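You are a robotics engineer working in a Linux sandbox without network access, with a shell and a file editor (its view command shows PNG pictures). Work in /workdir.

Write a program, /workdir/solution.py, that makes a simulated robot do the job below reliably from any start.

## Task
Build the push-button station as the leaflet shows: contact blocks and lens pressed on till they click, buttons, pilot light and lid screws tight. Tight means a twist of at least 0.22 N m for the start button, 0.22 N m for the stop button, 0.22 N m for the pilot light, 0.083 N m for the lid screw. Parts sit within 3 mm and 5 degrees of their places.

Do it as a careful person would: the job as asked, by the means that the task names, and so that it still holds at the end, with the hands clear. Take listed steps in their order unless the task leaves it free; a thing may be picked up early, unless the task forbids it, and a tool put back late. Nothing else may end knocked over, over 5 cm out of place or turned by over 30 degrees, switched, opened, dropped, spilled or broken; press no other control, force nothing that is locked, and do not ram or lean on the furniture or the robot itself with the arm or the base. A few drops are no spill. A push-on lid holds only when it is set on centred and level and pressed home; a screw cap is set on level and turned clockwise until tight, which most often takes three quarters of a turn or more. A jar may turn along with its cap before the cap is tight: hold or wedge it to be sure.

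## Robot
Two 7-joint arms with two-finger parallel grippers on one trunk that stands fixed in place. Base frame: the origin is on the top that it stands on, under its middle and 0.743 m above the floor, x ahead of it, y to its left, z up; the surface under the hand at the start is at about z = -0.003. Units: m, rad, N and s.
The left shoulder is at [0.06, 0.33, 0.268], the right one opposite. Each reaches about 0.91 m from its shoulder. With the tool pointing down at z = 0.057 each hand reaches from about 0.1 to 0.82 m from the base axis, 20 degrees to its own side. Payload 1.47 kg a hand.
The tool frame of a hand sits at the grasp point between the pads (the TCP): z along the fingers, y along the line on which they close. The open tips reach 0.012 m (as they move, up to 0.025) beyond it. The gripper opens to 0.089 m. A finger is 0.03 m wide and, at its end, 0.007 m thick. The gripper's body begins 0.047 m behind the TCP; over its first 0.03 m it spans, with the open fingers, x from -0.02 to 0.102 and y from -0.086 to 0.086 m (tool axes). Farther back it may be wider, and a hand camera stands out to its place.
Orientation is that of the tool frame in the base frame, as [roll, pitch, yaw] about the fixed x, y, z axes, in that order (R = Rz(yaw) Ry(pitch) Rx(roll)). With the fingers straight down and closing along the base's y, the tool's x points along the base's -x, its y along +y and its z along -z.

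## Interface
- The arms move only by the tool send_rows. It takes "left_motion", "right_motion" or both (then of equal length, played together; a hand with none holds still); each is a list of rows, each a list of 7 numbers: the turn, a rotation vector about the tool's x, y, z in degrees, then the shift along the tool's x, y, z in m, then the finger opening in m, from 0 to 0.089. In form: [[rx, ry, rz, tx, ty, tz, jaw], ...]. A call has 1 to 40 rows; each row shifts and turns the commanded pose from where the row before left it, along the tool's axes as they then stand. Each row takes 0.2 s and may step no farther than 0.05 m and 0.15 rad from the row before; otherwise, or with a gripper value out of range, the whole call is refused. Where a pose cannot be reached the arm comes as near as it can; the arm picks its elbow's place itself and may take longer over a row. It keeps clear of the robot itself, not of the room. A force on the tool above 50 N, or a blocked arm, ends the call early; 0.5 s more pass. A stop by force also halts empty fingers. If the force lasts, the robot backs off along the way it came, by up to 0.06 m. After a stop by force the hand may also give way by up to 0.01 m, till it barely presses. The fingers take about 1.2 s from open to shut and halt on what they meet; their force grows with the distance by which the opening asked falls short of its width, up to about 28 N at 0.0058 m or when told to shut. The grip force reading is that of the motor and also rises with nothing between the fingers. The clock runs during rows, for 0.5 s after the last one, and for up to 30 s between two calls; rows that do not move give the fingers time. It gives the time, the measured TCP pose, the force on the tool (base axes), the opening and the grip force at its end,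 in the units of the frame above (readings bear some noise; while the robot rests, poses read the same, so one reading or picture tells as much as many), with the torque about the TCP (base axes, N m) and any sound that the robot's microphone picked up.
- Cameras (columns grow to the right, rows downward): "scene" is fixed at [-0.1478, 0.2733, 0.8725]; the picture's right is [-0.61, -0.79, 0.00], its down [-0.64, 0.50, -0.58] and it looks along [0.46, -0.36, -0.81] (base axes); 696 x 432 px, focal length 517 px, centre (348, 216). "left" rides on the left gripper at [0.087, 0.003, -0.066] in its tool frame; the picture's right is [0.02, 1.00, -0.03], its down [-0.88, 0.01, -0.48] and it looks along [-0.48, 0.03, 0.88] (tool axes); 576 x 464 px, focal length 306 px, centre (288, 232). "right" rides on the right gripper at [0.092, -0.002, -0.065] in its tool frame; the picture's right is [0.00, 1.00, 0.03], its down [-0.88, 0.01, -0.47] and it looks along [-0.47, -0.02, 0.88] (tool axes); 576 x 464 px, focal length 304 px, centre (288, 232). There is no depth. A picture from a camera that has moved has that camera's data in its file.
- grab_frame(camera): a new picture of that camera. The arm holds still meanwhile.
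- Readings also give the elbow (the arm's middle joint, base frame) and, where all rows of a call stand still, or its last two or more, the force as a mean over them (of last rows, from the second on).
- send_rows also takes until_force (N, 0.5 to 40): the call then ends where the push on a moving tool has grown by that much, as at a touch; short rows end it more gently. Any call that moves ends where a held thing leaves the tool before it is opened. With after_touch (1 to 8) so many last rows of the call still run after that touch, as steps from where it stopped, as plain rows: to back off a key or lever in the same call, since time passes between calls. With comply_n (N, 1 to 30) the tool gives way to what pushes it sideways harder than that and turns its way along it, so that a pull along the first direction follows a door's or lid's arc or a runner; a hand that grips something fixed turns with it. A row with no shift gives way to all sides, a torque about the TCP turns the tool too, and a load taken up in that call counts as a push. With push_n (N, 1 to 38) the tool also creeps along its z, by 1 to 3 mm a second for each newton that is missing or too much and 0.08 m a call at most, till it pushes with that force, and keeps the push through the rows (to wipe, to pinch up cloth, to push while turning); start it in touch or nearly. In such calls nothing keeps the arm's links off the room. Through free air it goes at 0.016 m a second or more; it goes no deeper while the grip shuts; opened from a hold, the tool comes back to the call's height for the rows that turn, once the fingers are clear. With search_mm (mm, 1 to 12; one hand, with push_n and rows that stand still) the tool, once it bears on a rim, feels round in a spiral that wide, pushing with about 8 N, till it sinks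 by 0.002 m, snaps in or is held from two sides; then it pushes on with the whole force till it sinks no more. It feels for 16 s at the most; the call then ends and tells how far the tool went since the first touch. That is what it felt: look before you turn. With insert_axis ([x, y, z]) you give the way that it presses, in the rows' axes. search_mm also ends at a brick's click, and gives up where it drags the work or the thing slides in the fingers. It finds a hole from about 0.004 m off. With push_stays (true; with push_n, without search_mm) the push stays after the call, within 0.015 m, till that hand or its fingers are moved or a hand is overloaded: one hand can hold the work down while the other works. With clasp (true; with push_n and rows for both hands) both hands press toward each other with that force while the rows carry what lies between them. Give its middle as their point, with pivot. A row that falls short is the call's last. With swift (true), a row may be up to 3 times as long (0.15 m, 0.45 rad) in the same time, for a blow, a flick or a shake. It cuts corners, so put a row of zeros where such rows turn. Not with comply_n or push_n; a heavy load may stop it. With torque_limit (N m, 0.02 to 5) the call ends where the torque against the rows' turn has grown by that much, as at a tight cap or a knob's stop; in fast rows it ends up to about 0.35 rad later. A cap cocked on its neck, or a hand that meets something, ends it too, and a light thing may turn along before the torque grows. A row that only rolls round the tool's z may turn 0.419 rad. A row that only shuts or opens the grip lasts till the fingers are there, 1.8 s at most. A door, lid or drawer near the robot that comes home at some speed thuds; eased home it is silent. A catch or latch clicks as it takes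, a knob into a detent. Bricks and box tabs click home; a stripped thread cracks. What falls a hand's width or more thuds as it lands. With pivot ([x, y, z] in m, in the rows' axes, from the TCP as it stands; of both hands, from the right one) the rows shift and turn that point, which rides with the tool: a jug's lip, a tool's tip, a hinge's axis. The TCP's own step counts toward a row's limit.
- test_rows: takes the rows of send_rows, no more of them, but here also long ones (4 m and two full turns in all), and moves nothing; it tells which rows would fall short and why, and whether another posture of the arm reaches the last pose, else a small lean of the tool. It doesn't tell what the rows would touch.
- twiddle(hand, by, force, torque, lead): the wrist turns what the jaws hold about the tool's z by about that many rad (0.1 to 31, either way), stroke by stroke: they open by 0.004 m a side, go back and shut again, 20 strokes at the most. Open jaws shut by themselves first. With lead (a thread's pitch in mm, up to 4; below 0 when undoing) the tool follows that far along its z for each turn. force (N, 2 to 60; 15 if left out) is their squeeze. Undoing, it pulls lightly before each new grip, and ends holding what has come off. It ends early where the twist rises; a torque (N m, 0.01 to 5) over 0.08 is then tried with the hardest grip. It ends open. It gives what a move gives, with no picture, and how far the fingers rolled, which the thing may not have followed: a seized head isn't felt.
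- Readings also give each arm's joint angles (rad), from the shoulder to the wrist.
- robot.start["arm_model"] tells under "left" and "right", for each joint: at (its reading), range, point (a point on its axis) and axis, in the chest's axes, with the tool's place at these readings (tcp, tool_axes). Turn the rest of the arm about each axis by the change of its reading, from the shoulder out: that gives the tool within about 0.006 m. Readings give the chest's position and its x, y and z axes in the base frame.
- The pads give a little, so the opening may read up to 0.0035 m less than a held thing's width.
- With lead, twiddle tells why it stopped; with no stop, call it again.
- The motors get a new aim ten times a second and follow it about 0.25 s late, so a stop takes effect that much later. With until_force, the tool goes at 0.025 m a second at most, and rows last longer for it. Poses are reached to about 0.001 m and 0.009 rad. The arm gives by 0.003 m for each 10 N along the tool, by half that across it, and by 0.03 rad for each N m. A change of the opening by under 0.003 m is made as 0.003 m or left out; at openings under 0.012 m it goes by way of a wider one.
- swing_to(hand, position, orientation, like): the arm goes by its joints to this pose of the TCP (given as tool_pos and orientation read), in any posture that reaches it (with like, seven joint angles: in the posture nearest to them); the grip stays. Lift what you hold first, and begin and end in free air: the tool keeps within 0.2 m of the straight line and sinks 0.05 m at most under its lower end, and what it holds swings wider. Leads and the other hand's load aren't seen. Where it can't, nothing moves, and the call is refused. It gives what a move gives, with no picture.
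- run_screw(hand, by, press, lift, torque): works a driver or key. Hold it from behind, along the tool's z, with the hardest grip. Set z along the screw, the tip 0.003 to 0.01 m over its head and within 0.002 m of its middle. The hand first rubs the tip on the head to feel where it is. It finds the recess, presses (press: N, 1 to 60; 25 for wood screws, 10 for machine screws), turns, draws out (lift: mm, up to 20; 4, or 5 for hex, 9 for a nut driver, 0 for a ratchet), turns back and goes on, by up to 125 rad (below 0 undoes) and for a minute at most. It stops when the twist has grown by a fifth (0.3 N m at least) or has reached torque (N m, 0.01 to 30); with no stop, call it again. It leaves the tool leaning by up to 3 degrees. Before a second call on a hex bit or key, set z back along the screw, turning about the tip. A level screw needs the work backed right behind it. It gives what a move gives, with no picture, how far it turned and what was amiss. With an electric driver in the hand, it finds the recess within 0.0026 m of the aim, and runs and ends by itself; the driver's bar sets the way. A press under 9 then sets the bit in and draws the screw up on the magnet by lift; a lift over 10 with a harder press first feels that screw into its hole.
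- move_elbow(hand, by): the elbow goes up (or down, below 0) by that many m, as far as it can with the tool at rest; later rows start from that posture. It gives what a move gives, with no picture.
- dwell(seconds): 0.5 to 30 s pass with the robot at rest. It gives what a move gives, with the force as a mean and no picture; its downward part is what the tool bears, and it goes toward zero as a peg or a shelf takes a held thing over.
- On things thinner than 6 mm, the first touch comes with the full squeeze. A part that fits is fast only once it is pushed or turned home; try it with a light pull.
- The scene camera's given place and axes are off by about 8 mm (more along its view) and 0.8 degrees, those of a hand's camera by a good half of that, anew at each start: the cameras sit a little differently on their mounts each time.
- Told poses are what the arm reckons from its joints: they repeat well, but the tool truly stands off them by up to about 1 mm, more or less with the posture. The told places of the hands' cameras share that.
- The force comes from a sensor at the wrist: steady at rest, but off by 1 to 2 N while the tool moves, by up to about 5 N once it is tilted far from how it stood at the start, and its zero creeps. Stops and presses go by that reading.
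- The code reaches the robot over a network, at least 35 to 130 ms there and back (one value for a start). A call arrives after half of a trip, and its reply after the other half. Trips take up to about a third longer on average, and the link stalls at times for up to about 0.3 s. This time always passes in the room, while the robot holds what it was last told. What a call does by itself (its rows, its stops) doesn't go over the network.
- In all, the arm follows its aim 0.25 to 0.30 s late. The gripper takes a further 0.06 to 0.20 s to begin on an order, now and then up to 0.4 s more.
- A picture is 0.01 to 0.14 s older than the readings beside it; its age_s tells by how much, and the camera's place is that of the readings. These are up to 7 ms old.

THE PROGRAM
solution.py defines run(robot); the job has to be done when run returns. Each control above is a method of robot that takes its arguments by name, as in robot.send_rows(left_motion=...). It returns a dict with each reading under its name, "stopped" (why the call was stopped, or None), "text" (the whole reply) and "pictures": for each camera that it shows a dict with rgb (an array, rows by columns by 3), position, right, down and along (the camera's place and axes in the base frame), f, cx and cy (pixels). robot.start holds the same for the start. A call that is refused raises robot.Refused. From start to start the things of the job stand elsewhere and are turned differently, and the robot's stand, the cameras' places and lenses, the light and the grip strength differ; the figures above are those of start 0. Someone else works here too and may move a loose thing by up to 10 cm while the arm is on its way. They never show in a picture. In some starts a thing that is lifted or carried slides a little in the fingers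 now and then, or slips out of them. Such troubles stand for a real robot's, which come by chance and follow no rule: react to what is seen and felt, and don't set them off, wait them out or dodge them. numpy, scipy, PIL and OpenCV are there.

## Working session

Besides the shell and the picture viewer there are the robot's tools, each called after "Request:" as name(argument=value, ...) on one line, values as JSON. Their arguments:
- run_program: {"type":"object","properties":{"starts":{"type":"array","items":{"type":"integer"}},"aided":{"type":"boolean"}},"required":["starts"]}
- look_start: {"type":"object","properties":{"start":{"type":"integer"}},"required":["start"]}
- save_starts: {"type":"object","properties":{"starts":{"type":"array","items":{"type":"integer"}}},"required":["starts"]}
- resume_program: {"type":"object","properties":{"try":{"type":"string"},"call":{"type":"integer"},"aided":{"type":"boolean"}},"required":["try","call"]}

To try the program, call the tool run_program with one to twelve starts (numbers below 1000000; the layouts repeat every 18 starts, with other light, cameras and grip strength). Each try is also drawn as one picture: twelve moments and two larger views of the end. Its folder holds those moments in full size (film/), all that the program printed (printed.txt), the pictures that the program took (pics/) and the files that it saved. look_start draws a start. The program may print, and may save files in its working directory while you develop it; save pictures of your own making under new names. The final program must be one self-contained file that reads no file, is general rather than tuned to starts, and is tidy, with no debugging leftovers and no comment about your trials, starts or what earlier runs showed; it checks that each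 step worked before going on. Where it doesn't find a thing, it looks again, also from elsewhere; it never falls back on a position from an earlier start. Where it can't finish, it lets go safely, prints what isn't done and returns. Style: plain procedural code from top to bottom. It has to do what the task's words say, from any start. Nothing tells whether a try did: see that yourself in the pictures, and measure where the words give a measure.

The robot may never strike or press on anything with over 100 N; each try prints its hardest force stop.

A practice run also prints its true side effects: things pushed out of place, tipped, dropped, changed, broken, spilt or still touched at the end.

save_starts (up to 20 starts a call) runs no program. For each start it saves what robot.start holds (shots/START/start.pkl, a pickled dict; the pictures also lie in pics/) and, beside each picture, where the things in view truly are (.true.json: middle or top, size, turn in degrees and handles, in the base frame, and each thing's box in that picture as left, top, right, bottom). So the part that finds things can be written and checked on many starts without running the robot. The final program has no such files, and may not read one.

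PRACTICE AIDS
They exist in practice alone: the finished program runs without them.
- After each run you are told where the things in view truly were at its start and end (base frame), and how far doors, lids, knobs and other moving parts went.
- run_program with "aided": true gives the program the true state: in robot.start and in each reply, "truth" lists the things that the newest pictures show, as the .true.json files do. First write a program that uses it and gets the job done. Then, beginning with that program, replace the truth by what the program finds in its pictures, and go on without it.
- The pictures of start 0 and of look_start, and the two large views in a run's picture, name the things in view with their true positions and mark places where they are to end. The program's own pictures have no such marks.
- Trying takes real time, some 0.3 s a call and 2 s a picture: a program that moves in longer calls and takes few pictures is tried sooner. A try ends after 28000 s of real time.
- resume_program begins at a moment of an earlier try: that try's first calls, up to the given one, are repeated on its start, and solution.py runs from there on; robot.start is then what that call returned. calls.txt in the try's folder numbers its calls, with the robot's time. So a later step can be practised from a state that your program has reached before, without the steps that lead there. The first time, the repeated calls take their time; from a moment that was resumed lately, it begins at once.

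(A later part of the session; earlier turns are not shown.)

```bash
cd /workdir && cat src/p5_survey.py
```

```text
# ---------------------------------------------------------------- maps of the table

def cell_points(z=0.0):
    return np.dstack(np.meshgrid(np.arange(MAP_SIZE[0]), np.arange(MAP_SIZE[1]), [0])) * CELL + vec(*MAP_CORNER, z)


def on_map(view, image, z):
    """The image as it falls on the map's cells at this height."""
    camera = np.array([[view["f"], 0, view["mid"][0]], [0, view["f"], view["mid"][1]], [0, 0, 1]]) @ view["C"].T
    warp = camera @ np.c_[EX * CELL, EY * CELL, vec(*MAP_CORNER, z) - view["c"]]
    ahead = warp[2, 0] * np.arange(MAP_SIZE[0]) + warp[2, 1] * np.arange(MAP_SIZE[1])[:, None] + warp[2, 2] > 0
    return cv2.warpPerspective(image, warp, MAP_SIZE, flags=cv2.INTER_NEAREST | cv2.WARP_INVERSE_MAP) * ahead


def cell_of(points):
    index = np.clip(np.round((points[..., :2] - MAP_CORNER) / CELL).astype(int), 0, np.array(MAP_SIZE) - 1)
    return index[..., 1], index[..., 0]


def disc(cells):
    return cv2.getStructuringElement(cv2.MORPH_ELLIPSE, (2 * cells + 1, 2 * cells + 1))


def foot_plates():
    """The cells that the plates under the robot's shoulders cover."""
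    return np.any([(np.abs(cell_points() - shoulder(hand))[..., :2] < (0.082, 0.067)).all(-1) for hand in HANDS], 0)


def plain_patches(view):
    """Labels the smooth patches whose tint is near the table's; the wall is one of them."""
    tone = cv2.GaussianBlur(tones(view), (0, 0), 2)
    slope = np.hypot(*(cv2.Sobel(tone[..., 2], cv2.CV_32F, k, 1 - k) for k in (0, 1))) / 8
    plain = (norm(tone[..., :2] - S["tint"][view["hand"]]) < 0.15) & (slope < 0.013) & (paint(view) > 0)
    return cv2.connectedComponents(cv2.erode(np.uint8(plain), disc(3)), connectivity=4, ltype=cv2.CV_16U)[1]


def find_wall(views):
    """Grows the known table top; the wall rises at that edge of it which has plain surface beyond."""
    points, top = cell_points(), S["home"]
    patches = [on_map(view, plain_patches(view), S["table"]) * (norm(points - view["c"]) < 1.0) for view in views]
    bare = [on_map(view, paint(view), S["table"]) & bit("table") > 0 for view in views]
    plain = sum(labels > 0 for labels in patches)
    for _ in range(4):
        votes = 0
        for labels, mask in zip(patches, bare):
            known = np.bincount(labels[top & mask], minlength=labels.max() + 1) / (np.bincount(labels.ravel()) + 1)
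            votes = votes + ((known > 0.04)[labels] & mask & (labels > 0))
        pieces = cv2.connectedComponents(cv2.erode(np.uint8(S["home"] | (votes > 0.5 * plain)), disc(1)))[1]
        top = pieces == np.median(pieces[S["home"]])
    S["top"] = top
    top, plain = (points[::3, ::3][mask[::3, ::3]] for mask in (top, plain > 0))
    best = -1
    for azimuth in range(-75, 76):
        normal = turn(EZ, azimuth)[:, 0]
        edge = np.percentile(top @ normal, 99.8)
        score = np.sum(top @ normal > edge - 0.05) * (50 + np.sum(np.abs(plain @ normal - edge - 0.1) < 0.08))
        if score > best:
            best, S["wall"] = score, (normal, edge + 0.012)


def carve(view):
    """Lowers the height map wherever the view looks through to the bare table."""
    bare = cv2.erode(np.uint8(paint(view) & bit("table") > 0), disc(1))
    for height in LAYERS:
        clear = on_map(view, bare, S["table"] + height) > 0
        S["height"][clear] = np.minimum(S["height"][clear], height)
        if abs(height - 0.15) < MM:
            S["aloft"] &= ~clear


def colour_votes(views, colours, z):
    """Per cell, the share of the views that show these colours at this height; near views count more."""
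    votes, seen = np.zeros((2,) + MAP_SIZE[::-1], np.float32)
    for view in views:
        x, y = (np.float32(MAP_CORNER[k] + CELL * np.arange(MAP_SIZE[k]) - view["c"][k]) for k in (0, 1))
        weight = np.maximum(x ** 2 + y[:, None] ** 2 + np.float32(view["c"][2] ** 2), 0.14) ** -2
        flat = on_map(view, paint(view), z)
        votes += weight * np.mean([flat & bit(colour) > 0 for colour in colours], 0, np.float32)
        seen += weight * (flat > 0)
    return votes / np.maximum(seen, 1e-6)


# ---------------------------------------------------------------- finding parts

def views_of(point, views, most):
    """The nearest views that have the point in sight."""
    showing = [view for view in views if unblocked(view, point + lattice([EX, EY], [0.01] * 2, 0.01)).all()]
    return sorted(showing, key=lambda view: norm(view["c"] - point))[:most]


def main_colour(kind):
    marks = {"base": "black", "lid": "yellow", "box": "yellow", "lens": "amber", "screw": "metal", "start": "green",
             "stop": "red", "pilot": "white", "driver": "red"}
    return marks.get(kind.split()[0], kind.split()[0])


def likely_places(kind, way, views, allowed):
    """Where patches of the kind's colour and size show in the views."""
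    body = resting(kind, way, np.zeros(3))
    shape = body["shape"]
    marked = (shape["colour"] == COLOURS.index(main_colour(kind))) & ((shape["normal"] @ way.T)[:, 2] > 0.5)
    top = to_world(body, shape["skin"][marked] if marked.any() else shape["skin"])
    colours = {"white": ("white", "bright", "bright")}.get(main_colour(kind), [main_colour(kind)])
    votes = colour_votes(views, colours, np.median(top[:, 2]))
    if kind == "screw":
        votes *= 1 - 0.5 * colour_votes(views, ["table"], np.median(top[:, 2]))
        votes = (votes - cv2.morphologyEx(votes, cv2.MORPH_OPEN, disc(5))) * ~foot_plates()
    votes *= allowed
    width = max(0.7 * np.sqrt(top[:, :2].var(0).sum()) / CELL, 1.5)
    soft = cv2.GaussianBlur(votes, (0, 0), width)
    halo = cv2.GaussianBlur(votes, (0, 0), 2.5 * width)
    peaks = (soft == cv2.dilate(soft, disc(int(width)))) & (soft > 0.1) & (halo < 0.75 * soft)
    return cell_points(middle(body)[2])[peaks][np.argsort(-(soft - 1.7 * halo)[peaks])]


def handle_places(views):
    """Where the screwdriver's colours show one over the other, above a wooden stand."""
    votes = sum(colour_votes(views, [colour], S["table"] + z) for colour, z in (("wood", 0.035), ("black", 0.165), ("red", 0.2)))
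    votes = cv2.GaussianBlur(votes, (0, 0), 3) * open_ground()
    peaks = (votes == cv2.dilate(votes, disc(25))) & (votes > 0.8)
    return cell_points()[peaks][np.argsort(-votes[peaks])]


def settled(body, views, others):
    """The best fit within some millimetres of the body's place on the table, with its mark."""
    shift = best_shift(body, views, lattice([EX, EY], [6 * MM] * 2, 0.6 * MM), 1.5, others)[0]
    fits = [refine({**body, "t": body["t"] + k * shift}, views, ON_TABLE, others, reaches=(6, 4, 3, 2, 2, 1)) for k in (0, 1)]
    return max(({**fit, "mark": judge(fit, views, others)} for fit in fits), key=lambda fit: fit["mark"])


def search(kind, way, place, views, span=None, others=()):
    """The best fit of a part that rests this way near the place, with its mark."""
    size = norm(np.ptp(S["shapes"][kind]["cloud"], axis=0))
    span = span or 0.006 + 0.15 * size
    shifts = lattice([EX, EY], [span] * 2, max(span / 9, 1.2 * MM))
    trials = []
    for yaw in np.arange(0, 1 if is_round(kind) and abs(way[2, 2]) > 0.99 else 360, 4 if size > 0.1 else 12):
        body = resting(kind, turn(EZ, yaw) @ way, place)
        shift, score = best_shift(body, views, shifts, 2.0, others)
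        trials.append((score, {**body, "t": body["t"] + shift}))
    scores = np.array([score for score, _ in trials])
    peaks = np.flatnonzero((scores >= np.roll(scores, 1)) & (scores >= np.roll(scores, -1)))
    fits = [refine(trials[k][1], views, ON_TABLE, others) for k in peaks[np.argsort(-scores[peaks])][:4]]
    if kind == "screw":
        fits += [turned(fit, turn(EZ, 180)) for fit in fits[:2]]
    fits = [settled(fit, views, others) if size > 0.1 or kind == "screw" else fit for fit in fits]
    return max(({**fit, "mark": judge(fit, views, others)} for fit in fits), key=lambda fit: fit["mark"])


def tracked(body, views, others):
    """The best fit of a large part that may have been pushed some way, from coarse to fine."""
    for span, sway in ((0.11, 10), (0.05, 4), (0.02, 1.5), (0.008, 0.6)):
        shifts = lattice([EX, EY], [span] * 2, span / 12.5)
        trials = [turned(body, turn(EZ, k * sway)) for k in range(-4, 5)]
        body, (shift, _) = max(((trial, best_shift(trial, views, shifts, 2.0, others)) for trial in trials), key=lambda pair: pair[1][1])
        body["t"] += shift
    return settled(body, views, others)


def is_large(kind):
    return kind in ("base", "lid", "box")


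def convincing(fit):
    return fit["mark"] > (0.2 if fit["kind"] == "base" else 0.26)


def overlap(a, b):
    """The larger share of either body's outline points that lie within the other."""
    return max(inside(one["shape"], to_body(one, to_world(two, two["shape"]["cloud"][::5])), 1.5 * MM).mean()
               for one, two in ((a, b), (b, a)))


def face_down(body, views):
    """Whether the body is a plate whose lettering ought to show and does not."""
    strip = to_world(body, (lattice([EX, EY], [11, 2.5], 0.7) + vec(0, -24, 4)) * MM)
    contrasts = [np.log(sample(view["soft"], project(view, strip)).mean(1) + 6).std() * norm(view["c"] - body["t"])
                 for view in views if unblocked(view, strip).all()]
    return family(body["kind"]) == "plate" and body["R"][2, 2] > 0.7 and np.median(contrasts or 1) < 0.018


def rated(fit, views):
    """The fit with its merit, which is its mark less what other things right beside it make doubtful."""
    if face_down(fit, views):
        fit = {**fit, "t": to_world(fit, 4 * MM * EZ), "R": fit["R"] @ turn(EY, 180)}
    return {**fit, "merit": fit["mark"] * (0.2 + 0.8 * surround(fit, views, "table") ** 2)}


def sightings(kind, ways, views, allowed, most):
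    """Fits of this kind at the likeliest places that no other part takes, the best first."""
    found, allowed = [], allowed & (cv2.dilate(footprints(placed()), disc(2)) == 0)
    for way in ways:
        for place in likely_places(kind, way, views, allowed)[:most]:
            near = views_of(place, views, 3)
            if near:
                found.append(rated(search(kind, way, place, near), near))
    distinct = []
    for fit in sorted(found, key=lambda fit: -fit["merit"]):
        if all(overlap(fit, other) < 0.4 for other in distinct + placed()):
            distinct.append(fit)
    return distinct


def filled(mask):
    """The cells within the outline of the mask."""
    cells = np.zeros(MAP_SIZE[::-1], np.uint8)
    return cv2.fillConvexPoly(cells, cv2.convexHull(cv2.findNonZero(np.uint8(mask))), 1) if mask.any() else cells


def table_top():
    return filled(S["top"]) > 0


def open_ground():
    """The table top within reach, but for the robot's feet and the leaflet."""
    points, covered = cell_points()[..., :2], (S["height"] > 0) & table_top()
    leaflet = opened(covered & (points @ S["wall"][0][:2] > S["wall"][1] - 0.3), 35)
    leaflet = cv2.dilate(cv2.dilate(leaflet, disc(17)) & opened(covered, 12), disc(7))
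    return (cv2.erode(filled(S["top"]), disc(8)) > leaflet) & (from_columns(points) > 0.065) & (from_columns(points) < 0.88)


def find_parts(views):
    """Takes the parts that the views leave no doubt about; the colourful ones come first."""
    allowed = open_ground()
    kinds = {part["kind"] for part in S["parts"] if part["t"] is None} - {"driver"}
    for kind in sorted(kinds, key=lambda kind: (main_colour(kind) not in HUES, is_round(kind), kind)):
        wanted = [part for part in S["parts"] if part["kind"] == kind and part["t"] is None]
        for part, fit in zip(wanted, sightings(kind, resting_ways(kind)[:1], views, allowed, 16 if kind == "screw" else 8)):
            if fit["merit"] > max(0.26, 0.85 * fit["mark"] * (family(kind) in ("plate", "screw"))):
                part.update(fit)


def footprints(parts):
    mask = np.zeros(MAP_SIZE[::-1], np.uint8)
    for part in parts:
        cells = np.int32(cell_of(to_world(part, part["shape"]["cloud"]))[::-1]).T.copy()
        cv2.fillConvexPoly(mask, cv2.convexHull(cells), 1)
    return mask


def opened(mask, cells):
    return cv2.morphologyEx(np.uint8(mask), cv2.MORPH_OPEN, disc(cells))


def map_fixtures():
    """Points on all that stands on the table but the parts: stands, the screwdriver, the leaflet and the robot."""
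    parts, points = footprints(part for part in placed() if part is not S["driver"]), cell_points()
    standing, from_wall = (S["height"] > 0.006) & table_top(), S["wall"][1] - points @ S["wall"][0]
    cores = opened(standing & (cv2.dilate(parts, disc(4)) == 0), 3)
    height = S["height"] * standing * cv2.dilate(cores, disc(4)) * (cv2.dilate(parts, disc(1)) == 0)
    S["height"][(height == 0) & (cv2.dilate(parts, disc(8)) > 0)] = 0
    handle = cv2.dilate(opened(S["aloft"] & (height > 0.03), 3), disc(2)) > 0
    low = (cv2.dilate(np.uint8(handle), disc(22)) == 0) & S["wooden"]
    height[low] = np.minimum(height[low], 0.025)
    height[handle] = np.maximum(height[handle], 0.23)
    if "stand" in S:
        around = norm((points - S["stand"])[..., :2]) < 0.07
        height[around] = np.minimum(height[around], 0.075)
    leaflet = opened((height > 0) & (from_wall > 0) & (from_wall < 0.3), 35)
    if leaflet.any():
        foot = np.percentile(from_wall[leaflet > 0], 99.5) + 0.006
        face = (cv2.dilate(leaflet, disc(18)) > 0) & (from_wall < foot)
        height[face] = np.minimum(S["height"] * (height > 0), 2.4 * (foot - from_wall))[face]
    for hand in HANDS:
        out = (points - shoulder(hand))[..., :2]
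        height[np.abs(out).max(-1) < 0.08] = 0.003 * (height > 0)[np.abs(out).max(-1) < 0.08]
        height[norm(out) < 0.066] = 0.02
        height[norm(out) < 0.056] = LAYERS[-1]
    height[norm(points) < 0.056] = LAYERS[-1]
    clouds = []
    for low, high in zip(LAYERS, LAYERS[1:]):
        above = np.uint8(height > low + MM)
        outer = (above > cv2.erode(above, disc(2))) | (above > 0) & (height < high + MM)
        gap = 2 if low < 0.06 else 4
        clouds.append(points[::gap, ::gap][outer[::gap, ::gap]] + EZ * (S["table"] + high - 2 * MM))
    S["fixtures"], S["taken"] = np.vstack(clouds), (height > 0) | ~table_top()


# ---------------------------------------------------------------- looking around

def snap(hand):
    """A picture from the hand. It hangs free for that, so its force and twist readings are the sensor's zero."""
    picture = S["robot"].grab_frame(camera=hand)["pictures"][hand]
    S["unloaded"][hand], S["untwisted"] = reading(hand, "force"), reading(hand, "wrist_torque")[2]
    return make_view(picture, hand, tool(hand), float(reading(hand, "width")))


def camera_pose(hand, target, distance, R):
    """The tool pose with these axes whose camera has the target in its middle."""
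    place, along = S["camera"][hand]
    return target - R @ (place + distance * along), R


def learn_tint(hand, views):
    """The table's tint in this hand's camera, from the ground between the shoulders and the hands."""
    points = cell_points(S["table"])[S["home"]][::20]
    seen = np.vstack([sample(tones(view), project(view, points[unblocked(view, points)]))[:, :2] for view in views])
    tint = np.median(seen, 0)
    for radius in (0.15, 0.08, 0.06):
        tint = np.median(seen[norm(seen - tint) < max(radius, np.percentile(norm(seen - tint), 10))], 0)
    S["tint"][hand] = tint


def begin(robot):
    S.update(robot=robot, last=robot.start, scale=1.0, table=-0.005, working="left", camera={}, aim={},
             tint={}, level={}, jaw={hand: OPEN for hand in HANDS}, mount={hand: np.zeros(6) for hand in HANDS},
             wall=(EX, 0.55), shapes=kit_shapes(), height=np.full(MAP_SIZE[::-1], LAYERS[-1], np.float32),
             aloft=np.ones(MAP_SIZE[::-1], bool), brace=None, heard="", avoid=[], shaken=False,
             unloaded={hand: np.zeros(3) for hand in HANDS})
    S["in a row"], S["steps"] = 0, [[{"kind": kind, "seat": vec(*seat)} for kind, *seat in step] for step in STEPS]
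    S["base"], S["driver"] = {"kind": "base"}, {"kind": "driver"}
    S["parts"] = [S["base"], *sum(S["steps"], []), S["driver"]]
    for part in S["parts"]:
        part.update(shape=S["shapes"][part["kind"]], t=None)
    S["in vain"] = {kind: [] for kind in S["shapes"]}
    load_arms(robot.start)
    corners, S["resting"] = [], {hand: spine(hand, reading(hand, "joint angles")) for hand in HANDS}
    for hand in HANDS:
        picture, (p, R) = robot.start["pictures"][hand], tool(hand)
        S["camera"][hand] = ((picture["position"] - p) @ R, picture["along"] @ R)
        corners += [shoulder(hand) * [1, 0.6, 0] + 0.04 * EX, 0.75 * p]
    S["ahead"] = (tool("left")[0] + tool("right")[0]) / 2
    home = cv2.convexHull(np.int32(cell_of(np.array(corners))[::-1]).T.copy())
    S["home"] = cv2.fillConvexPoly(np.zeros(MAP_SIZE[::-1], np.uint8), home, 1) > 0
    S["fixtures"] = lattice([EX, EY], [0.6, 0.8], 0.03) + vec(0.5, 0, 0.25)


def look_around(hand):
    """Pictures all round from near the hand's start; they also show how its camera sits."""
    p, R = tool(hand)
    out = (p - shoulder(hand)) * [1, 1, 0]
    move(hand, vec(*p[:2], max(p[2], 0.36)))
    place, views = vec(*(shoulder(hand) + unit(out) * min(norm(out), 0.36))[:2], 0.36), []
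    side = -np.sign(wrist_roll(hand))
    for roll, jaw in ((135, OPEN), (45, 0.05), (-45, 0.015), (-135, OPEN)):
        S["jaw"][hand] = jaw
        move(hand, place, pointing_down(heading(out) + side * roll))
        views.append(snap(hand))
    rough_mount(hand, views)
    for view in views:
        set_mount(view, S["mount"][hand])
    learn_tint(hand, views)
    return views


def view_from(hand, target, distance, leans, azimuths=range(0, 360, 30)):
    """A picture with the target in its middle, from the easiest of these poses; None if there is none."""
    choices = [(azimuth, lean) for azimuth in azimuths for lean in leans]
    poses = [camera_pose(hand, target, distance, pointing_down(*choice)) for choice in choices]
    q, cost = postures(hand, poses)
    cost += [0.04 * abs(lean - leans[0]) + 0.2 * norm(rotvec(R.T @ tool(hand)[1])) for (_, lean), (_, R) in zip(choices, poses)]
    cloud = obstacles(coarse=True)
    for k in np.argsort(cost)[:np.isfinite(cost).sum()]:
        points = spine(hand, q[k])
        if min(path_clearance(hand, *zip(poses[k]), cloud), arm_clearance(points, cloud), self_clearance(hand, points) - 0.02) > 0.02:
            work_with(hand)
            return snap(hand) if fly(hand, *poses[k]) else None
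    return None


def close_ups(hand, target, distance, leans=(0, 14, -10, 28), count=3):
    """Pictures of the target from all round."""
    sector = 360 // count
    views = [view_from(hand, target, distance, leans, range(first, first + sector - 30, 20)) for first in range(0, 360, sector)]
    return [view for view in views if view]


def nearest_hand(point):
    return min(HANDS, key=lambda hand: norm(point - shoulder(hand)))


def sweep(offset):
    """Pictures straight down on the table, in rows along the wall."""
    normal, distance = S["wall"]
    along = np.cross(EZ, normal)
    centre = S["ahead"] @ along
    spots = [normal * (distance - back - offset) + along * (centre + side + offset) + 0.41 * EZ
             for side in (0.42, 0.21, 0, -0.21, -0.42) for back in (0.26, 0.5)]
    views, top = [], table_top()
    for hand in sorted(HANDS, key=lambda hand: hand != S["working"]):
        for spot in spots:
            if nearest_hand(spot) == hand and top[cell_of(spot)]:
                views.append(view_from(hand, spot, 0, (28, 14, 0)))
    return [view for view in views if view]


def calibrate(views):
    """Finds the lid and the base, and from them the kit's scale, the table's height and the cameras' seats."""
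    base, (lid,) = S["base"], S["steps"][2]
    base["t"] = lid["t"] = None
    fits = []
    for S["scale"] in (0.95, 1.0, 1.05):
        fits += [(fit["mark"], S["scale"], fit) for fit in sightings("lid", [np.eye(3)], views, open_ground(), 2)]
    need(fits, "the lid was not found")
    _, S["scale"], fit = max(fits, key=lambda entry: entry[0])
    lid.update(fit)
    fine_mount(nearest_hand(lid["t"]), views, [lid], (6, 4, 3, 2, 2, 1))
    S["table"] = lid["t"][2]
    fits = sightings("base", [np.eye(3)], views, open_ground(), 3)
    need(fits, "the base was not found")
    base.update(fits[0])
    map_fixtures()
    scales = []
    for hand in sorted(HANDS, key=lambda hand: hand != nearest_hand(lid["t"])):
        near = min((lid, base), key=lambda part: norm(part["t"] - shoulder(hand)) + 0.25 * (part is base))
        close = close_ups(hand, middle(near), 0.2) or close_ups(hand, middle(near), 0.33, (28, -14, 42))
        need(close, "there is no view of the station")
        views += close
        for _ in range(2):
            fit = search(near["kind"], np.eye(3), middle(near), close)
            if fit["mark"] > judge(near, close):
                near.update(fit)
            fine_mount(hand, views, [base, lid])
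        need(judge(near, close) > 0.25, f"the {near['kind']} was not found")
        S["table"] = S["level"][hand] = near["t"][2]
        scales += [S["scale"]] * len(close) * (2 if near is lid else 1)
    S["scale"] = np.mean(scales)
    base["t"][2] = lid["t"][2] = S["table"]


def propped(fit, views, others):
    """Fits near this one in which the part lies on or against something."""
    tips = [np.eye(3)] + [turn(turn(EZ, k) @ np.cross(EZ, fit["R"][:, 1] + 0.01 * EX), 14) for k in range(0, 360, 90)]
    found = []
    for tip in tips[:1 if is_round(fit["kind"]) else 5]:
        body = refine(turned({**fit, "t": fit["t"] + 5 * MM * EZ}, tip), views, LOOSE, others, reaches=(12, 10, 8, 6, 4, 3, 2, 2))
        tilted = angle_between(body["R"][2], fit["R"][2]) > 3.5 and (fit["kind"] == "driver" or not is_round(fit["kind"]))
        if to_world(body, body["shape"]["cloud"])[:, 2].min() - S["table"] > (-2.5 if tilted else 2.5) * MM:
            found.append({**body, "mark": judge(body, views, others) - 0.1})
    return found


def inspect(kind, place):
    """The best fit, in close-ups, of a part of this kind near the place; None if there is no view of it."""
    hand, distance = nearest_hand(place), 0.24 if is_large(kind) or kind == "driver" else 0.17
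    views = close_ups(hand, place, distance) or close_ups(hand, place, distance + 0.1, (14, 28, -14, 42))
    others = [part for part in placed() if norm(middle(part) - place) < 0.12]
    near, fits = norm((cell_points() - place)[..., :2]) < 0.03, []
    for k, way in enumerate(resting_ways(kind)[:4] if views else []):
        fit = search(kind, way, [*likely_places(kind, way, views, near), place][0], views, others=others)
        fits += [{**fit, "mark": fit["mark"] - 0.02 * k} for fit in [fit] + propped(fit, views, others)]
    return rated(max(fits, key=lambda fit: fit["mark"]), views) if fits else None


def pick_out(part, views, allowed):
    """Checks the likeliest sightings of the part from near by and takes the best, if it convinces.
    Places that were checked in vain before fall back in the queue."""
    kind, fits = part["kind"], []
    found = [fit for fit in sightings(kind, resting_ways(kind), views, allowed, 16 if kind == "screw" else 6) if fit["merit"] > 0.06]
    found.sort(key=lambda fit: -fit["merit"] * 0.4 ** sum(norm(middle(fit) - place) < 0.015 for place in S["in vain"][kind]))
    for sighting in found[:3]:
        if all(fit["merit"] < 0.3 and fit["mark"] < 0.5 for fit in fits):
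            fit = inspect(kind, middle(sighting))
            if fit and (fit["mark"] > 0.45 or fit["merit"] > 0.22 if kind == "screw" else fit["mark"] > 0.3):
                fits += [fit] if all(overlap(fit, other) < 0.4 for other in placed()) else []
            else:
                S["in vain"][kind].append(middle(sighting))
    if fits:
        part.update(max(fits, key=lambda fit: fit["mark"] + fit["merit"]))
        map_fixtures()


def look_near(part, hint):
    """Looks for a part on the table round the place where it was last seen."""
    place = vec(*hint[:2], S["table"])
    near = norm(cell_points(S["table"]) - place) < 0.25
    pick_out(part, close_ups(nearest_hand(place), place, 0.3, (14, 28, 0, -14)), open_ground() & near)


def look_on_station(part):
    """Looks for a part that has come to lie in the base or on the lid."""
    base, kind, fits = S["base"], part["kind"], []
    views, over = close_ups(nearest_hand(base["t"]), middle(base), 0.2), cv2.dilate(footprints([base]), disc(8)) > 0
    others = [base] + [other for other in placed() if other.get("seated")]
    over &= footprints(other for other in others if kind == "screw" and family(other["kind"]) == "plate") == 0
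    for level in np.array((4, 11, 24, 37) if base["kind"] == "base" else (58, 62)) * MM * S["scale"]:
        lowered = [{**view, "c": view["c"] - level * EZ} for view in views]
        for way in resting_ways(kind)[:4]:
            for place in likely_places(kind, way, lowered, over)[:3]:
                fit = search(kind, way, place, lowered, others=[{**other, "t": other["t"] - level * EZ} for other in others])
                fit["t"] = fit["t"] + level * EZ
                fits.append({**fit, "mark": judge(fit, views, others)})
    for fit in sorted(fits, key=lambda fit: -fit["mark"])[:4]:
        tipped = propped(fit, views, others) + [refine(fit, views, (2 * MM,) * 3 + (0.1,) * 3, others, reaches=(6, 4, 3, 2, 2, 1))]
        fits += [{**body, "mark": judge(body, views, others) - 0.03} for body in tipped]
    fits = [fit for fit in fits if fit["mark"] > (0.28 if kind == "screw" else 0.36) and all(overlap(fit, other) < 0.3 for other in others[1:])]
    if fits:
        part.update(rated(max(fits, key=lambda fit: fit["mark"]), views))


def look_for(part):
    """Finds a part whose place is not known."""
    for offset in (0.04, -0.06):
        if part["t"] is None:
            pick_out(part, sweep(offset), open_ground())
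        if part["t"] is None and part is not S["base"]:
            look_on_station(part)
    need(part["t"] is not None, f"the {part['kind']} was not found")


def survey():
    """Finds the wall, the fixtures and the parts."""
    views = look_around("left") + look_around("right")
    find_wall(views)
    park("right")
    for offset in (0, 0.08, -0.08):
        views += sweep(offset)
        find_wall(views)
        for view in views:
            carve(view)
        S["wooden"] = cv2.dilate(opened(colour_votes(views, ["wood"], S["table"] + 0.01) > 0.6, 3), disc(10)) > 0
        if attempt(calibrate, views):
            break
    need(len(S["level"]) == 2, "the base and the lid were not found")
    find_parts(views)
    map_fixtures()
    for part in reversed(S["parts"][:-1]):
        if part["t"] is None:
            pick_out(part, views, open_ground())
    S["handles"] = handle_places(views)
```

```bash
cd /workdir && cat src/p6_handle.py
```

```text
# ---------------------------------------------------------------- choosing grips
# A grip holds the tool's pose in the part's frame. A floor is a plane in that frame, as an upward
# way and a height, that the fingertips must stay above.

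def floor_under(body):
    """The floor that a body rests on."""
    return body["R"][2], (body["shape"]["cloud"] @ body["R"][2]).min() * S["scale"] + 0.9 * MM


def grips(kind, floors):
    """The grips that cover most of a face of the part and keep the fingertips above the floors."""
    found, scale, ups = [], S["scale"], np.array([up for up, _ in floors])
    turning, offsets = (ups @ ups[0]).min() < 0.7, {"block": (0, -4, 4), "grommet": (-4, -2, 2, 4)}.get(family(kind), (0,))
    for axis, width, half, foot, top in grip_faces(kind, ups[0]):
        if np.abs(ups @ axis).max() > 0.45:
            continue
        centre = vec(*S["shapes"][kind]["middle"][:2], (foot + top) / 2 * MM) * scale
        face = lattice([np.cross(axis, EZ), EZ], [half, (top - foot) / 2], 0.7) * MM * scale
        width, down = width * MM * scale, -unit(ups[-1] - axis * (axis @ ups[-1]))
        for lean in range(-80, 81, 8) if turning else (0, -12, 12, -22, 22, -31, 31, -40, 40):
            ahead = turn(axis, lean) @ down
            if (ups @ ahead).max() > -0.12:
                continue
            side, slides = np.cross(axis, ahead), np.arange(-14, 14.1) * MM
            depths = np.full(len(slides), (face @ ahead).max() + 5 * MM)
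            for up, height in floors:
                spare = (centre + np.outer(slides, side)) @ up - height - 15.7 * MM * abs(side @ up)
                depths = np.minimum(depths, (spare - (width / 2 + 7 * MM) * abs(axis @ up)) / -(ahead @ up))
            cover = np.minimum(14.6 * MM - np.abs(face @ side - slides[:, None]), depths[:, None] - MM - face @ ahead)
            cover = np.clip(cover / (2 * MM), 0, 1).mean(1)
            best = np.argmax(cover * (1 - 8 * np.abs(slides)))
            for k in {int(np.clip(best + offset, 0, len(slides) - 1)) for offset in offsets}:
                if cover[k] > (0.08 if turning and family(kind) != "plate" else 0.0005):
                    p = centre + side * slides[k] + ahead * (depths[k] - pad_tip(width) - MM)
                    cost = 0.6 * (1 - cover[k]) + 0.03 * abs(k - best) + (0 if turning else 0.04 * abs(lean))
                    found += [{"p": p, "R": np.c_[sign * side, sign * axis, ahead], "width": width, "cost": cost}
                              for sign in (1, -1)]
    return found


def fitting_grips(kind, floors):
    """The grips with which a part can go into its seat: from straight above, but for what is picked up lying."""
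    return [grip for grip in grips(kind, floors) if kind in ("screw", "driver")
            or grip["R"][2, 2] < -0.999 and (family(kind) != "plate" or abs(grip["R"][1, 1]) > 0.9)]


def pinch(points, middle_x, tip):
    """What pads at this place would hold of the points, all in tool axes: its middle, its width and a cost."""
    depth = np.minimum(14.6 * MM - np.abs(points[:, 0] - middle_x), tip - MM - points[:, 2])
    held = depth > 0.5 * MM
    if held.sum() < 2:
        return 0, 0, np.inf
    low, high = points[held, 1].min(), points[held, 1].max()
    sides = [held & (np.abs(points[:, 1] - end) < MM) for end in (low, high)]
    (one, two), bite = (points[side, ::2].mean(0) for side in sides), min(depth[side].max() for side in sides)
    skew = norm(one - two) / (high - low + MM)
    taper = np.ptp(points[depth > -2.5 * MM, 1]) - (high - low)
    cost = 3 * skew + 400 * taper + 50 * norm(one + two) + 3 * MM / bite
    firm = skew < 0.4 and taper < 2.4 * MM and high - low < 0.07 and bite > 1.5 * MM
    return (low + high) / 2, high - low, cost if firm else np.inf


def rough_grips(part):
    """Grips from all sides and at all leans that will do for carrying the part, as it lies, into the open."""
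    centre, found = middle(part), []
    points = to_world(part, part["shape"]["cloud"]) - centre
    square = heading(min(part["R"].T, key=lambda axis: abs(axis[2])))
    for azimuth in range(0, 180, 15):
        slant = 0.08 * abs((azimuth + 45) % 90 - 45) * (part["kind"] == "screw")
        for lean in (0, -12, 12, -22, 22, -31, 31, -42, 42, -55, 55):
            R = pointing_down(square + azimuth, lean)
            for height in max(S["table"] - centre[2], points[:, 2].min() - MM) + np.array([0.8, 6, 11]) * MM:
                slides = np.arange(-33, 34, 3) * MM
                tips = (height - slides * R[2, 0] + 15.7 * MM * abs(R[2, 0])) / R[2, 2]
                across, width, cost = np.array([pinch(points @ R, *place) for place in zip(slides, tips)]).T
                usable = np.flatnonzero(cost < 4)
                for k in {cost.argmin(), usable[0], usable[-1]} if len(usable) else ():
                    p = centre + R @ vec(slides[k], across[k], tips[k] - pad_tip(width[k]) - MM)
                    found += [{"p": (p - part["t"]) @ part["R"], "R": part["R"].T @ R * [sign, sign, 1], "width": width[k],
                               "cost": cost[k] + slant + 0.02 * abs(lean), "rough": True} for sign in (1, -1)]
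    return found


def grip_pose(body, grip):
    return body["t"] + body["R"] @ grip["p"], body["R"] @ grip["R"]


def lifting_postures(hand, poses):
    """Postures and their costs for poses from which the hand also has to rise."""
    q, cost = postures(hand, poses)
    p, R = forward(hand, q)[:2]
    return q, np.where(inverse(hand, p + 0.065 * EZ, R, q, 6)[1] < 0.5 * MM, cost, np.inf)


def grip_costs(hand, choices, bodies, cloud):
    """Per grip and body: what reach and lack of room cost; infinite where it cannot be done."""
    poses = [grip_pose(body, grip) + (grip["width"] + 4 * MM,) for grip in choices for body in bodies]
    cost = np.array([0 if norm(p - 0.25 * R[:, 2] - shoulder(hand)) < 0.74 and over_table(p, R, jaw) > 6 * MM else np.inf
                     for p, R, jaw in poses], float)
    live = np.flatnonzero(cost == 0)
    for k, q, effort in zip(live, *lifting_postures(hand, [poses[k] for k in live])) if len(live) else ():
        (p, R, jaw), room = poses[k], 0
        if np.isfinite(effort):
            near = cloud[np.abs(cloud[:, :2] - (p - 0.1 * R[:, 2])[:2]).max(1) < 0.22]
            points = spine(hand, q)
            apart = self_clearance(hand, points)
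            room = min(clearance(p, R, jaw, near), clearance(p + 0.04 * EZ, R, jaw, near), arm_clearance(points, cloud[::4]), apart)
            effort += 180 * max(0.065 - apart, 0) + 150 * max(0.128 - from_columns(p), 0)
        cost[k] = effort + 1.5 * (1 - min(room / 0.015, 1)) ** 2 + 0.002 / room if room > 0.4 * MM else np.inf
        cost[k] += sum(1 + 1.5 * (np.sum(R * R0) > 2.9) for side, p0, R0 in S["avoid"] if side == hand and norm(p - p0) < 0.02)
    return cost.reshape(len(choices), len(bodies)) + [body.get("cost", 0) for body in bodies]


def carries(bodies, goals, choices, cloud):
    """For each body the cheapest carry to one of the goals: its cost, hand, grip and goal."""
    plans = [(np.inf, None, None, None)] * len(bodies)
    few, many = (bodies, goals) if len(bodies) <= len(goals) else (goals, bodies)
    for hand in HANDS if choices and few else ():
        first = grip_costs(hand, choices, few, cloud) + [[grip["cost"] + 0.4 * (hand != S["working"])] for grip in choices]
        kept = np.argsort(first.min(1))[:min(np.isfinite(first).any(1).sum(), max(200 // len(many), 8))]
        for k, second in zip(kept, grip_costs(hand, [choices[k] for k in kept], many, cloud)):
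            take, put = (first[k], second) if few is bodies else (second, first[k])
            plans = [min(plan, (cost + put.min(), hand, choices[k], goals[put.argmin()]), key=lambda plan: plan[0])
                     for plan, cost in zip(plans, take)]
    return plans


def free_room(part):
    """Per cell, the distance from all that stands on the table but the part."""
    return cv2.distanceTransform(np.uint8(~S["taken"] & (footprints(placed([part])) == 0)), cv2.DIST_L2, 5) * CELL


def stagings(part, way, hands):
    """Poses on clear places, well within reach of these hands, in which the part could be set down."""
    room, points = free_room(part), cell_points(S["table"])
    score = 10 * np.minimum(room, 0.1) - 0.5 * norm(points - middle(part)) - 0.5 * norm(points - S["base"]["t"])
    for hand in hands:
        score -= 8 * np.maximum(np.abs(norm(points[..., :2] - shoulder(hand)[:2]) - 0.42) - 0.12, 0)
    score[(room < 0.012 + norm(np.ptp(part["shape"]["cloud"], axis=0)) / 2)
          | (points @ S["wall"][0] > S["wall"][1] - 0.18) | (points[..., 0] < 0.15)] = -np.inf
    bodies = []
    while len(bodies) < 24 + 12 * min(part.get("setbacks", 0), 2) and np.isfinite(score.max()):
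        spot = points.reshape(-1, 3)[score.argmax()]
        score[norm(points - spot) < 0.08] = -np.inf
        bodies += [resting(part["kind"], turn(EZ, yaw) @ way, spot) for yaw in range(0, 360, 30)]
    return bodies


def route(part):
    """The ways of resting that the part has to go through, from the last one back to its own."""
    kind = part["kind"]
    way = max(resting_ways(kind), key=lambda way: way[2] @ part["R"][2])
    if way[2, 2] > 0.9 or kind in ("screw", "driver"):
        return [way]
    halfway = turn(EX, 80) if family(kind) == "plate" else min(resting_ways(kind), key=lambda way: abs(way[2, 2]))
    return [np.eye(3), way] if way[2, 2] > -0.5 else [np.eye(3), halfway, way]


def next_carry(part, goals, floor):
    """The next carry of the part: to a goal if a grip allows it, else to a place with better grips."""
    kind, cloud, ways, allowed = part["kind"], obstacles([part]), route(part), fitting_grips
    hands = {nearest_hand(goals[0]["t"]), nearest_hand(part["t"])}
    if norm((goals[0]["t"] - shoulder(nearest_hand(part["t"])))[:2]) < 0.58 and not part.get("setbacks"):
        hands = {nearest_hand(part["t"])}
    for way in ways:
        if way is ways[-1]:
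            direct = carries([part], goals, allowed(kind, [floor_under(part), floor]), cloud)[0]
            if direct[0] < min((goal.get("cost", 0) for goal in goals), default=0) + 4.5:
                return direct
        bodies = stagings(part, way, hands)
        below = floor_under(resting(kind, way, EZ))
        costs = [plan[0] + 2 for plan in carries(bodies, goals, allowed(kind, [below, floor]), cloud)]
        goals = [{**body, "cost": cost} for body, cost in zip(bodies, costs) if cost < min(min(costs) + 2, 99)]
        floor, allowed = below, grips
    return min(direct, carries([part], goals, grips(kind, [floor_under(part), floor]), cloud)[0], key=lambda plan: plan[0])


# ---------------------------------------------------------------- taking and setting down

def in_sight_of(part):
    """The other parts that may hide some of this one."""
    return [other for other in S["parts"] if other is not part and other["t"] is not None
            and not (other["kind"] == "lid" and S["base"]["kind"] == "box")
            and norm(middle(other) - middle(part)) < (0.2 if is_large(other["kind"]) or is_large(part["kind"]) else 0.07)]


def seat_pose(part, over=0.0, yaw=0.0, aside=(0, 0)):
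    """The part as it would stand in its seat, or so many mm over and beside it."""
    return {"kind": part["kind"], "shape": part["shape"], "R": S["base"]["R"] @ turn(EZ, yaw),
            "t": to_world(S["base"], (part["seat"] + [*aside, over]) * MM)}


def follow_base():
    for part in S["parts"]:
        if part.get("seated") and S["base"]["t"] is not None:
            part.update(seat_pose(part))


def whole_shape(part):
    """The part's shape together with all that shows of the parts seated on it."""
    seated = [other for other in S["parts"] if part is S["base"] and other.get("seated") and (part["kind"] == "base" or other["seat"][2] > 40)]
    return join([part["shape"]["piece"]] + [moved(other["shape"]["piece"], other["seat"]) for other in seated])


def rival_pose(part, fit, views):
    """A pose that suits the views clearly better than the fit, had the part been pushed or taken the wrong way round."""
    others = [other for other in in_sight_of(part) if not (part is S["base"] and other.get("seated"))]
    if not is_large(part["kind"]):
        rival = settled(search(part["kind"], part["R"], middle(part), views, 0.016, others), views, others)
    elif fit["mark"] < 0.56:
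        fit = {**fit, "shape": whole_shape(part)}
        rival = tracked(fit, views, others)
    else:
        return None
    return {"t": rival["t"], "R": rival["R"]} if rival["mark"] > judge(fit, views, others) + 0.06 else None


def refit(part, views):
    """Fits a part on the table afresh; it has to lie about where it did, and the same way round."""
    former, fit = dict(part), settled(part, views, in_sight_of(part))
    rival = rival_pose(part, fit, views)
    if rival:
        part.update(rival)
        follow_base()
        fit = settled(part, views, in_sight_of(part))
    yaw = rotvec(fit["R"] @ former["R"].T)[2]
    part.update({**fit, "R": spin(EZ * yaw) @ former["R"]} if convincing(fit) else former)
    follow_base()
    if not convincing(fit) or face_down(fit, views):
        lose(part, "is not as it was")
    need(norm(middle(part) - middle(former)) < 0.015 and abs(yaw) < 0.25, f"the {part['kind']} lies otherwise than it seemed to")


def driver_in_hand(hand, view, frame):
    """The held screwdriver as the view shows it: about where it was or else slid along, and swung about, the pads."""
    (p, R), driver, best = tool(hand), S["driver"], []
    for drops, swings in ((range(-12, 12, 2), [0]), (range(-32, 50, 4), range(-12, 13, 4))):
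        bodies = [{**driver, "t": p + swung @ (driver["t"] - drop * MM * driver["R"][:, 2] - p), "R": swung @ driver["R"]}
                  for swung in (turn(R[:, 1], angle) for angle in swings) for drop in drops]
        fits = [refine(body, [view], (3 * MM, 1.5 * MM, 3 * MM, 0.02, 0.1, 0.005), (), frame, (6, 4, 3, 2, 2, 1)) for body in bodies]
        best.append(max(fits, key=lambda fit: judge(fit, [view]) - 4 * norm(fit["t"] - driver["t"])))
        if judge(best[-1], [view]) > 0.45:
            return best[-1]
    return best[0]


def fit_in_hand(hand, part, view):
    """Fits the held part afresh. But for the screwdriver, its distance from the camera is left alone unless it has slid.
    A screw keeps its planned height, so that it goes in at least as deep as planned."""
    p, R = tool(hand)
    ray = unit(np.cross(np.cross(R[:, 1], middle(part) - view["c"]), R[:, 1]))
    frame = np.c_[np.cross(R[:, 1], ray), R[:, 1], ray]
    if part is S["driver"]:
        fit = driver_in_hand(hand, view, frame)
    else:
        slid = max(({**part, "t": part["t"] - drop * MM * EZ} for drop in np.arange(-2, 12, 0.25)), key=lambda body: judge(body, [view]))
        fit, other = (refine(body, [view], (MM, 0.3 * MM, 0.02 * MM, 0.005, 0.02, 0.005), (), frame, reaches)
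                      for body, reaches in ((part, (3, 2, 2, 1)), (slid, (2, 2, 1))))
        if norm(slid["t"] - part["t"]) > 1.4 * MM and judge(other, [view]) > judge(fit, [view]) - 0.01:
            fit = other
        if part["kind"] == "screw":
            fit["t"] = vec(*fit["t"][:2], part["t"][2])
    hold(hand, part, (fit["t"] - p) @ R, R.T @ fit["R"])


def tool_for(part, goal):
    """The tool pose that brings the held part to the goal."""
    offset, axes = part["in hand"]
    R = goal["R"] @ axes.T
    return goal["t"] - R @ offset, R


def descend(hand, p, R, before=3 * MM, beyond=3 * MM, force=4.0):
    """Goes down to the pose and a little beyond, the last bit slowly; tells whether it touched."""
    reply = move(hand, p + EZ * before, R, step=0.01, until_force=force + 3)
    if not reply["stopped"]:
        reply = move(hand, p - EZ * beyond, R, step=MM, until_force=force)
    need("blocked" not in str(reply["stopped"]), f"the {hand} arm was blocked")
    return bool(reply["stopped"])


def rise(hand, height):
    return move(hand, aim(hand)[0] + EZ * height, step=0.02)


def grasp(hand, part, grip):
    """Shuts the fingers on the part and notes how it sits between them."""
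    excess = set_jaw(hand, 0) + MM - grip["width"]
    leeway = 0.6 * grip["width"] if "rough" in grip else 8 * MM if part is S["driver"] else 3 * MM
    if abs(excess) > leeway or part["kind"] == "screw" and excess < -0.5 * MM:
        lose(part, "is not between the fingers")
    p, R = tool(hand)
    offset = (part["t"] - p) @ R
    offset[1] = -(grip["p"] @ grip["R"])[1]
    part.update({"from": {"t": part["t"], "R": part["R"]}, "width": reading(hand, "width")})
    hold(hand, part, offset, grip["R"].T)


def pick(hand, part, grip):
    p, R = grip_pose(part, grip)
    width, room = grip["width"], clearance(p, R, grip["width"], obstacles([part]))
    jaw = width + 2 * np.clip(room - 1.5 * MM, 2 * MM, 6 * MM)
    S["avoid"].append((hand, p, R))
    travel(hand, p + 0.065 * EZ, R)
    set_jaw(hand, jaw)
    refit(part, [snap(hand)])
    p, R = grip_pose(part, grip)
    move(hand, p + 0.045 * EZ, R, until_force=7)
    growth, thin = (pad_tip(jaw) - pad_tip(width)) * R[2, 2], family(part["kind"]) in ("plate", "screw")
    if descend(hand, p, R, growth + 3 * MM, thin * (growth + 3.5 * MM)):
        move(hand, vec(*p[:2], tool(hand)[0][2] + growth + (0.3 if thin else 0.7) * MM), R)
        part["t"] = part["t"] + EZ * thin * np.clip(tool(hand)[0][2] - p[2], -2 * MM, 1.5 * MM)
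    elif thin:
        move(hand, p, R)
    need(norm(tool(hand)[0] - p) < 3.5 * MM, f"the fingers did not get to the {part['kind']}")
    grasp(hand, part, grip)
    need(not rise(hand, 0.05)["stopped"], f"the {part['kind']} did not come free")
    S["avoid"].pop()


def loosen(hand, gap=4 * MM):
    set_jaw(hand, reading(hand, "width") + 2 * gap + 1.5 * MM)


def let_go(hand, part, gap=4 * MM):
    del part["held"]
    loosen(hand, gap)


def set_down(hand, part, goal):
    """Lowers the held part onto the table; after setbacks an early touch counts as the table too."""
    p, R = tool_for(part, goal)
    S["avoid"].append((hand, p, R))
    travel(hand, p + 0.04 * EZ, R)
    fit_in_hand(hand, part, snap(hand))
    descend(hand, *tool_for(part, goal), beyond=4 * MM)
    short = norm(middle(part) - middle({**part, **goal}))
    need(short < 8 * MM * (1 + S["in a row"]), f"something is in the way of the {part['kind']}")
    let_go(hand, part)
    part.update(t=vec(*part["t"][:2], goal["t"][2]), R=goal["R"])
    follow_base()
    rise(hand, 0.06)
    S["avoid"].pop()
    if short > 6 * MM or angle_between(part["R"][2], route(part)[-1][2]) > 5:
        lose(part, "may have tipped as it was set down")
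    refit(part, [snap(hand)])


def put_back(hand, part):
    """Sets the held part down where it was taken from or, failing that, on a clear place."""
    (offset, axes), former = part["in hand"], {**part, **part["from"], "cost": -1}
    goals = [former] + stagings(part, former["R"], [hand])
    grip = {"p": -offset @ axes, "R": axes.T, "width": part["width"]}
    set_down(hand, part, goals[grip_costs(hand, [grip], goals, obstacles([part])).argmin()])


def take(part, plan):
    """Picks the part up as planned; gives the hand and the goal."""
    cost, hand, grip, goal = plan
    need(np.isfinite(cost), f"there is no grip for the {part['kind']}")
    level = S["table"]
    work_with(hand)
    pick(hand, part, grip)
    return hand, {**goal, "t": goal["t"] + EZ * (S["table"] - level)}


def carry_out(part, plan):
    hand, goal = take(part, plan)
    set_down(hand, part, goal)


def clearing(part):
    """The cheapest carry of the part into the open, after a close look at what stands round it."""
    hand = nearest_hand(part["t"])
    views = close_ups(hand, middle(part), 0.2, (14, 28, 0, -10), 4)
    for view in views:
        carve(view)
    if views:
        refit(part, views)
    map_fixtures()
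    return carries([part], stagings(part, part["R"], [hand]), rough_grips(part), obstacles([part]))[0]


def uncover(part, cramped):
    """Sets aside a part that lies on this one or, if it is cramped, close beside it."""
    for other in sorted(placed([part, S["base"], S["driver"]]), key=lambda other: norm(middle(other) - middle(part))):
        shared = np.sum(cv2.dilate(footprints([part]), disc(12 * cramped)) & footprints([other]))
        if shared > 6 and not other.get("seated") and (cramped or middle(other)[2] > middle(part)[2] + MM):
            return carry_out(other, clearing(other))


def fetch(part, goals, floor):
    """Gets the part into a hand with a grip that suits one of the goals; gives the hand and that goal's turn."""
    uncover(part, False)
    for k in range(6):
        plan = next_carry(part, goals, (EZ, floor * MM * S["scale"]))
        if plan[0] > (11 if len(route(part)) < 3 else 17) and k < 2:
            easier = clearing(part)
            plan = easier if easier[0] + 5 < plan[0] and norm(middle(easier[3]) - middle(part)) > 0.03 * k else plan
        if not np.isfinite(plan[0]):
            uncover(part, True)
            S["in vain"][part["kind"]].append(middle(part))
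            lose(part, "cannot be gripped as it lies")
        hand, goal = take(part, plan)
        if "yaw" in goal:
            return hand, goal["yaw"]
        set_down(hand, part, goal)
    raise RuntimeError(f"no grip of the {part['kind']} suits its seat")
```

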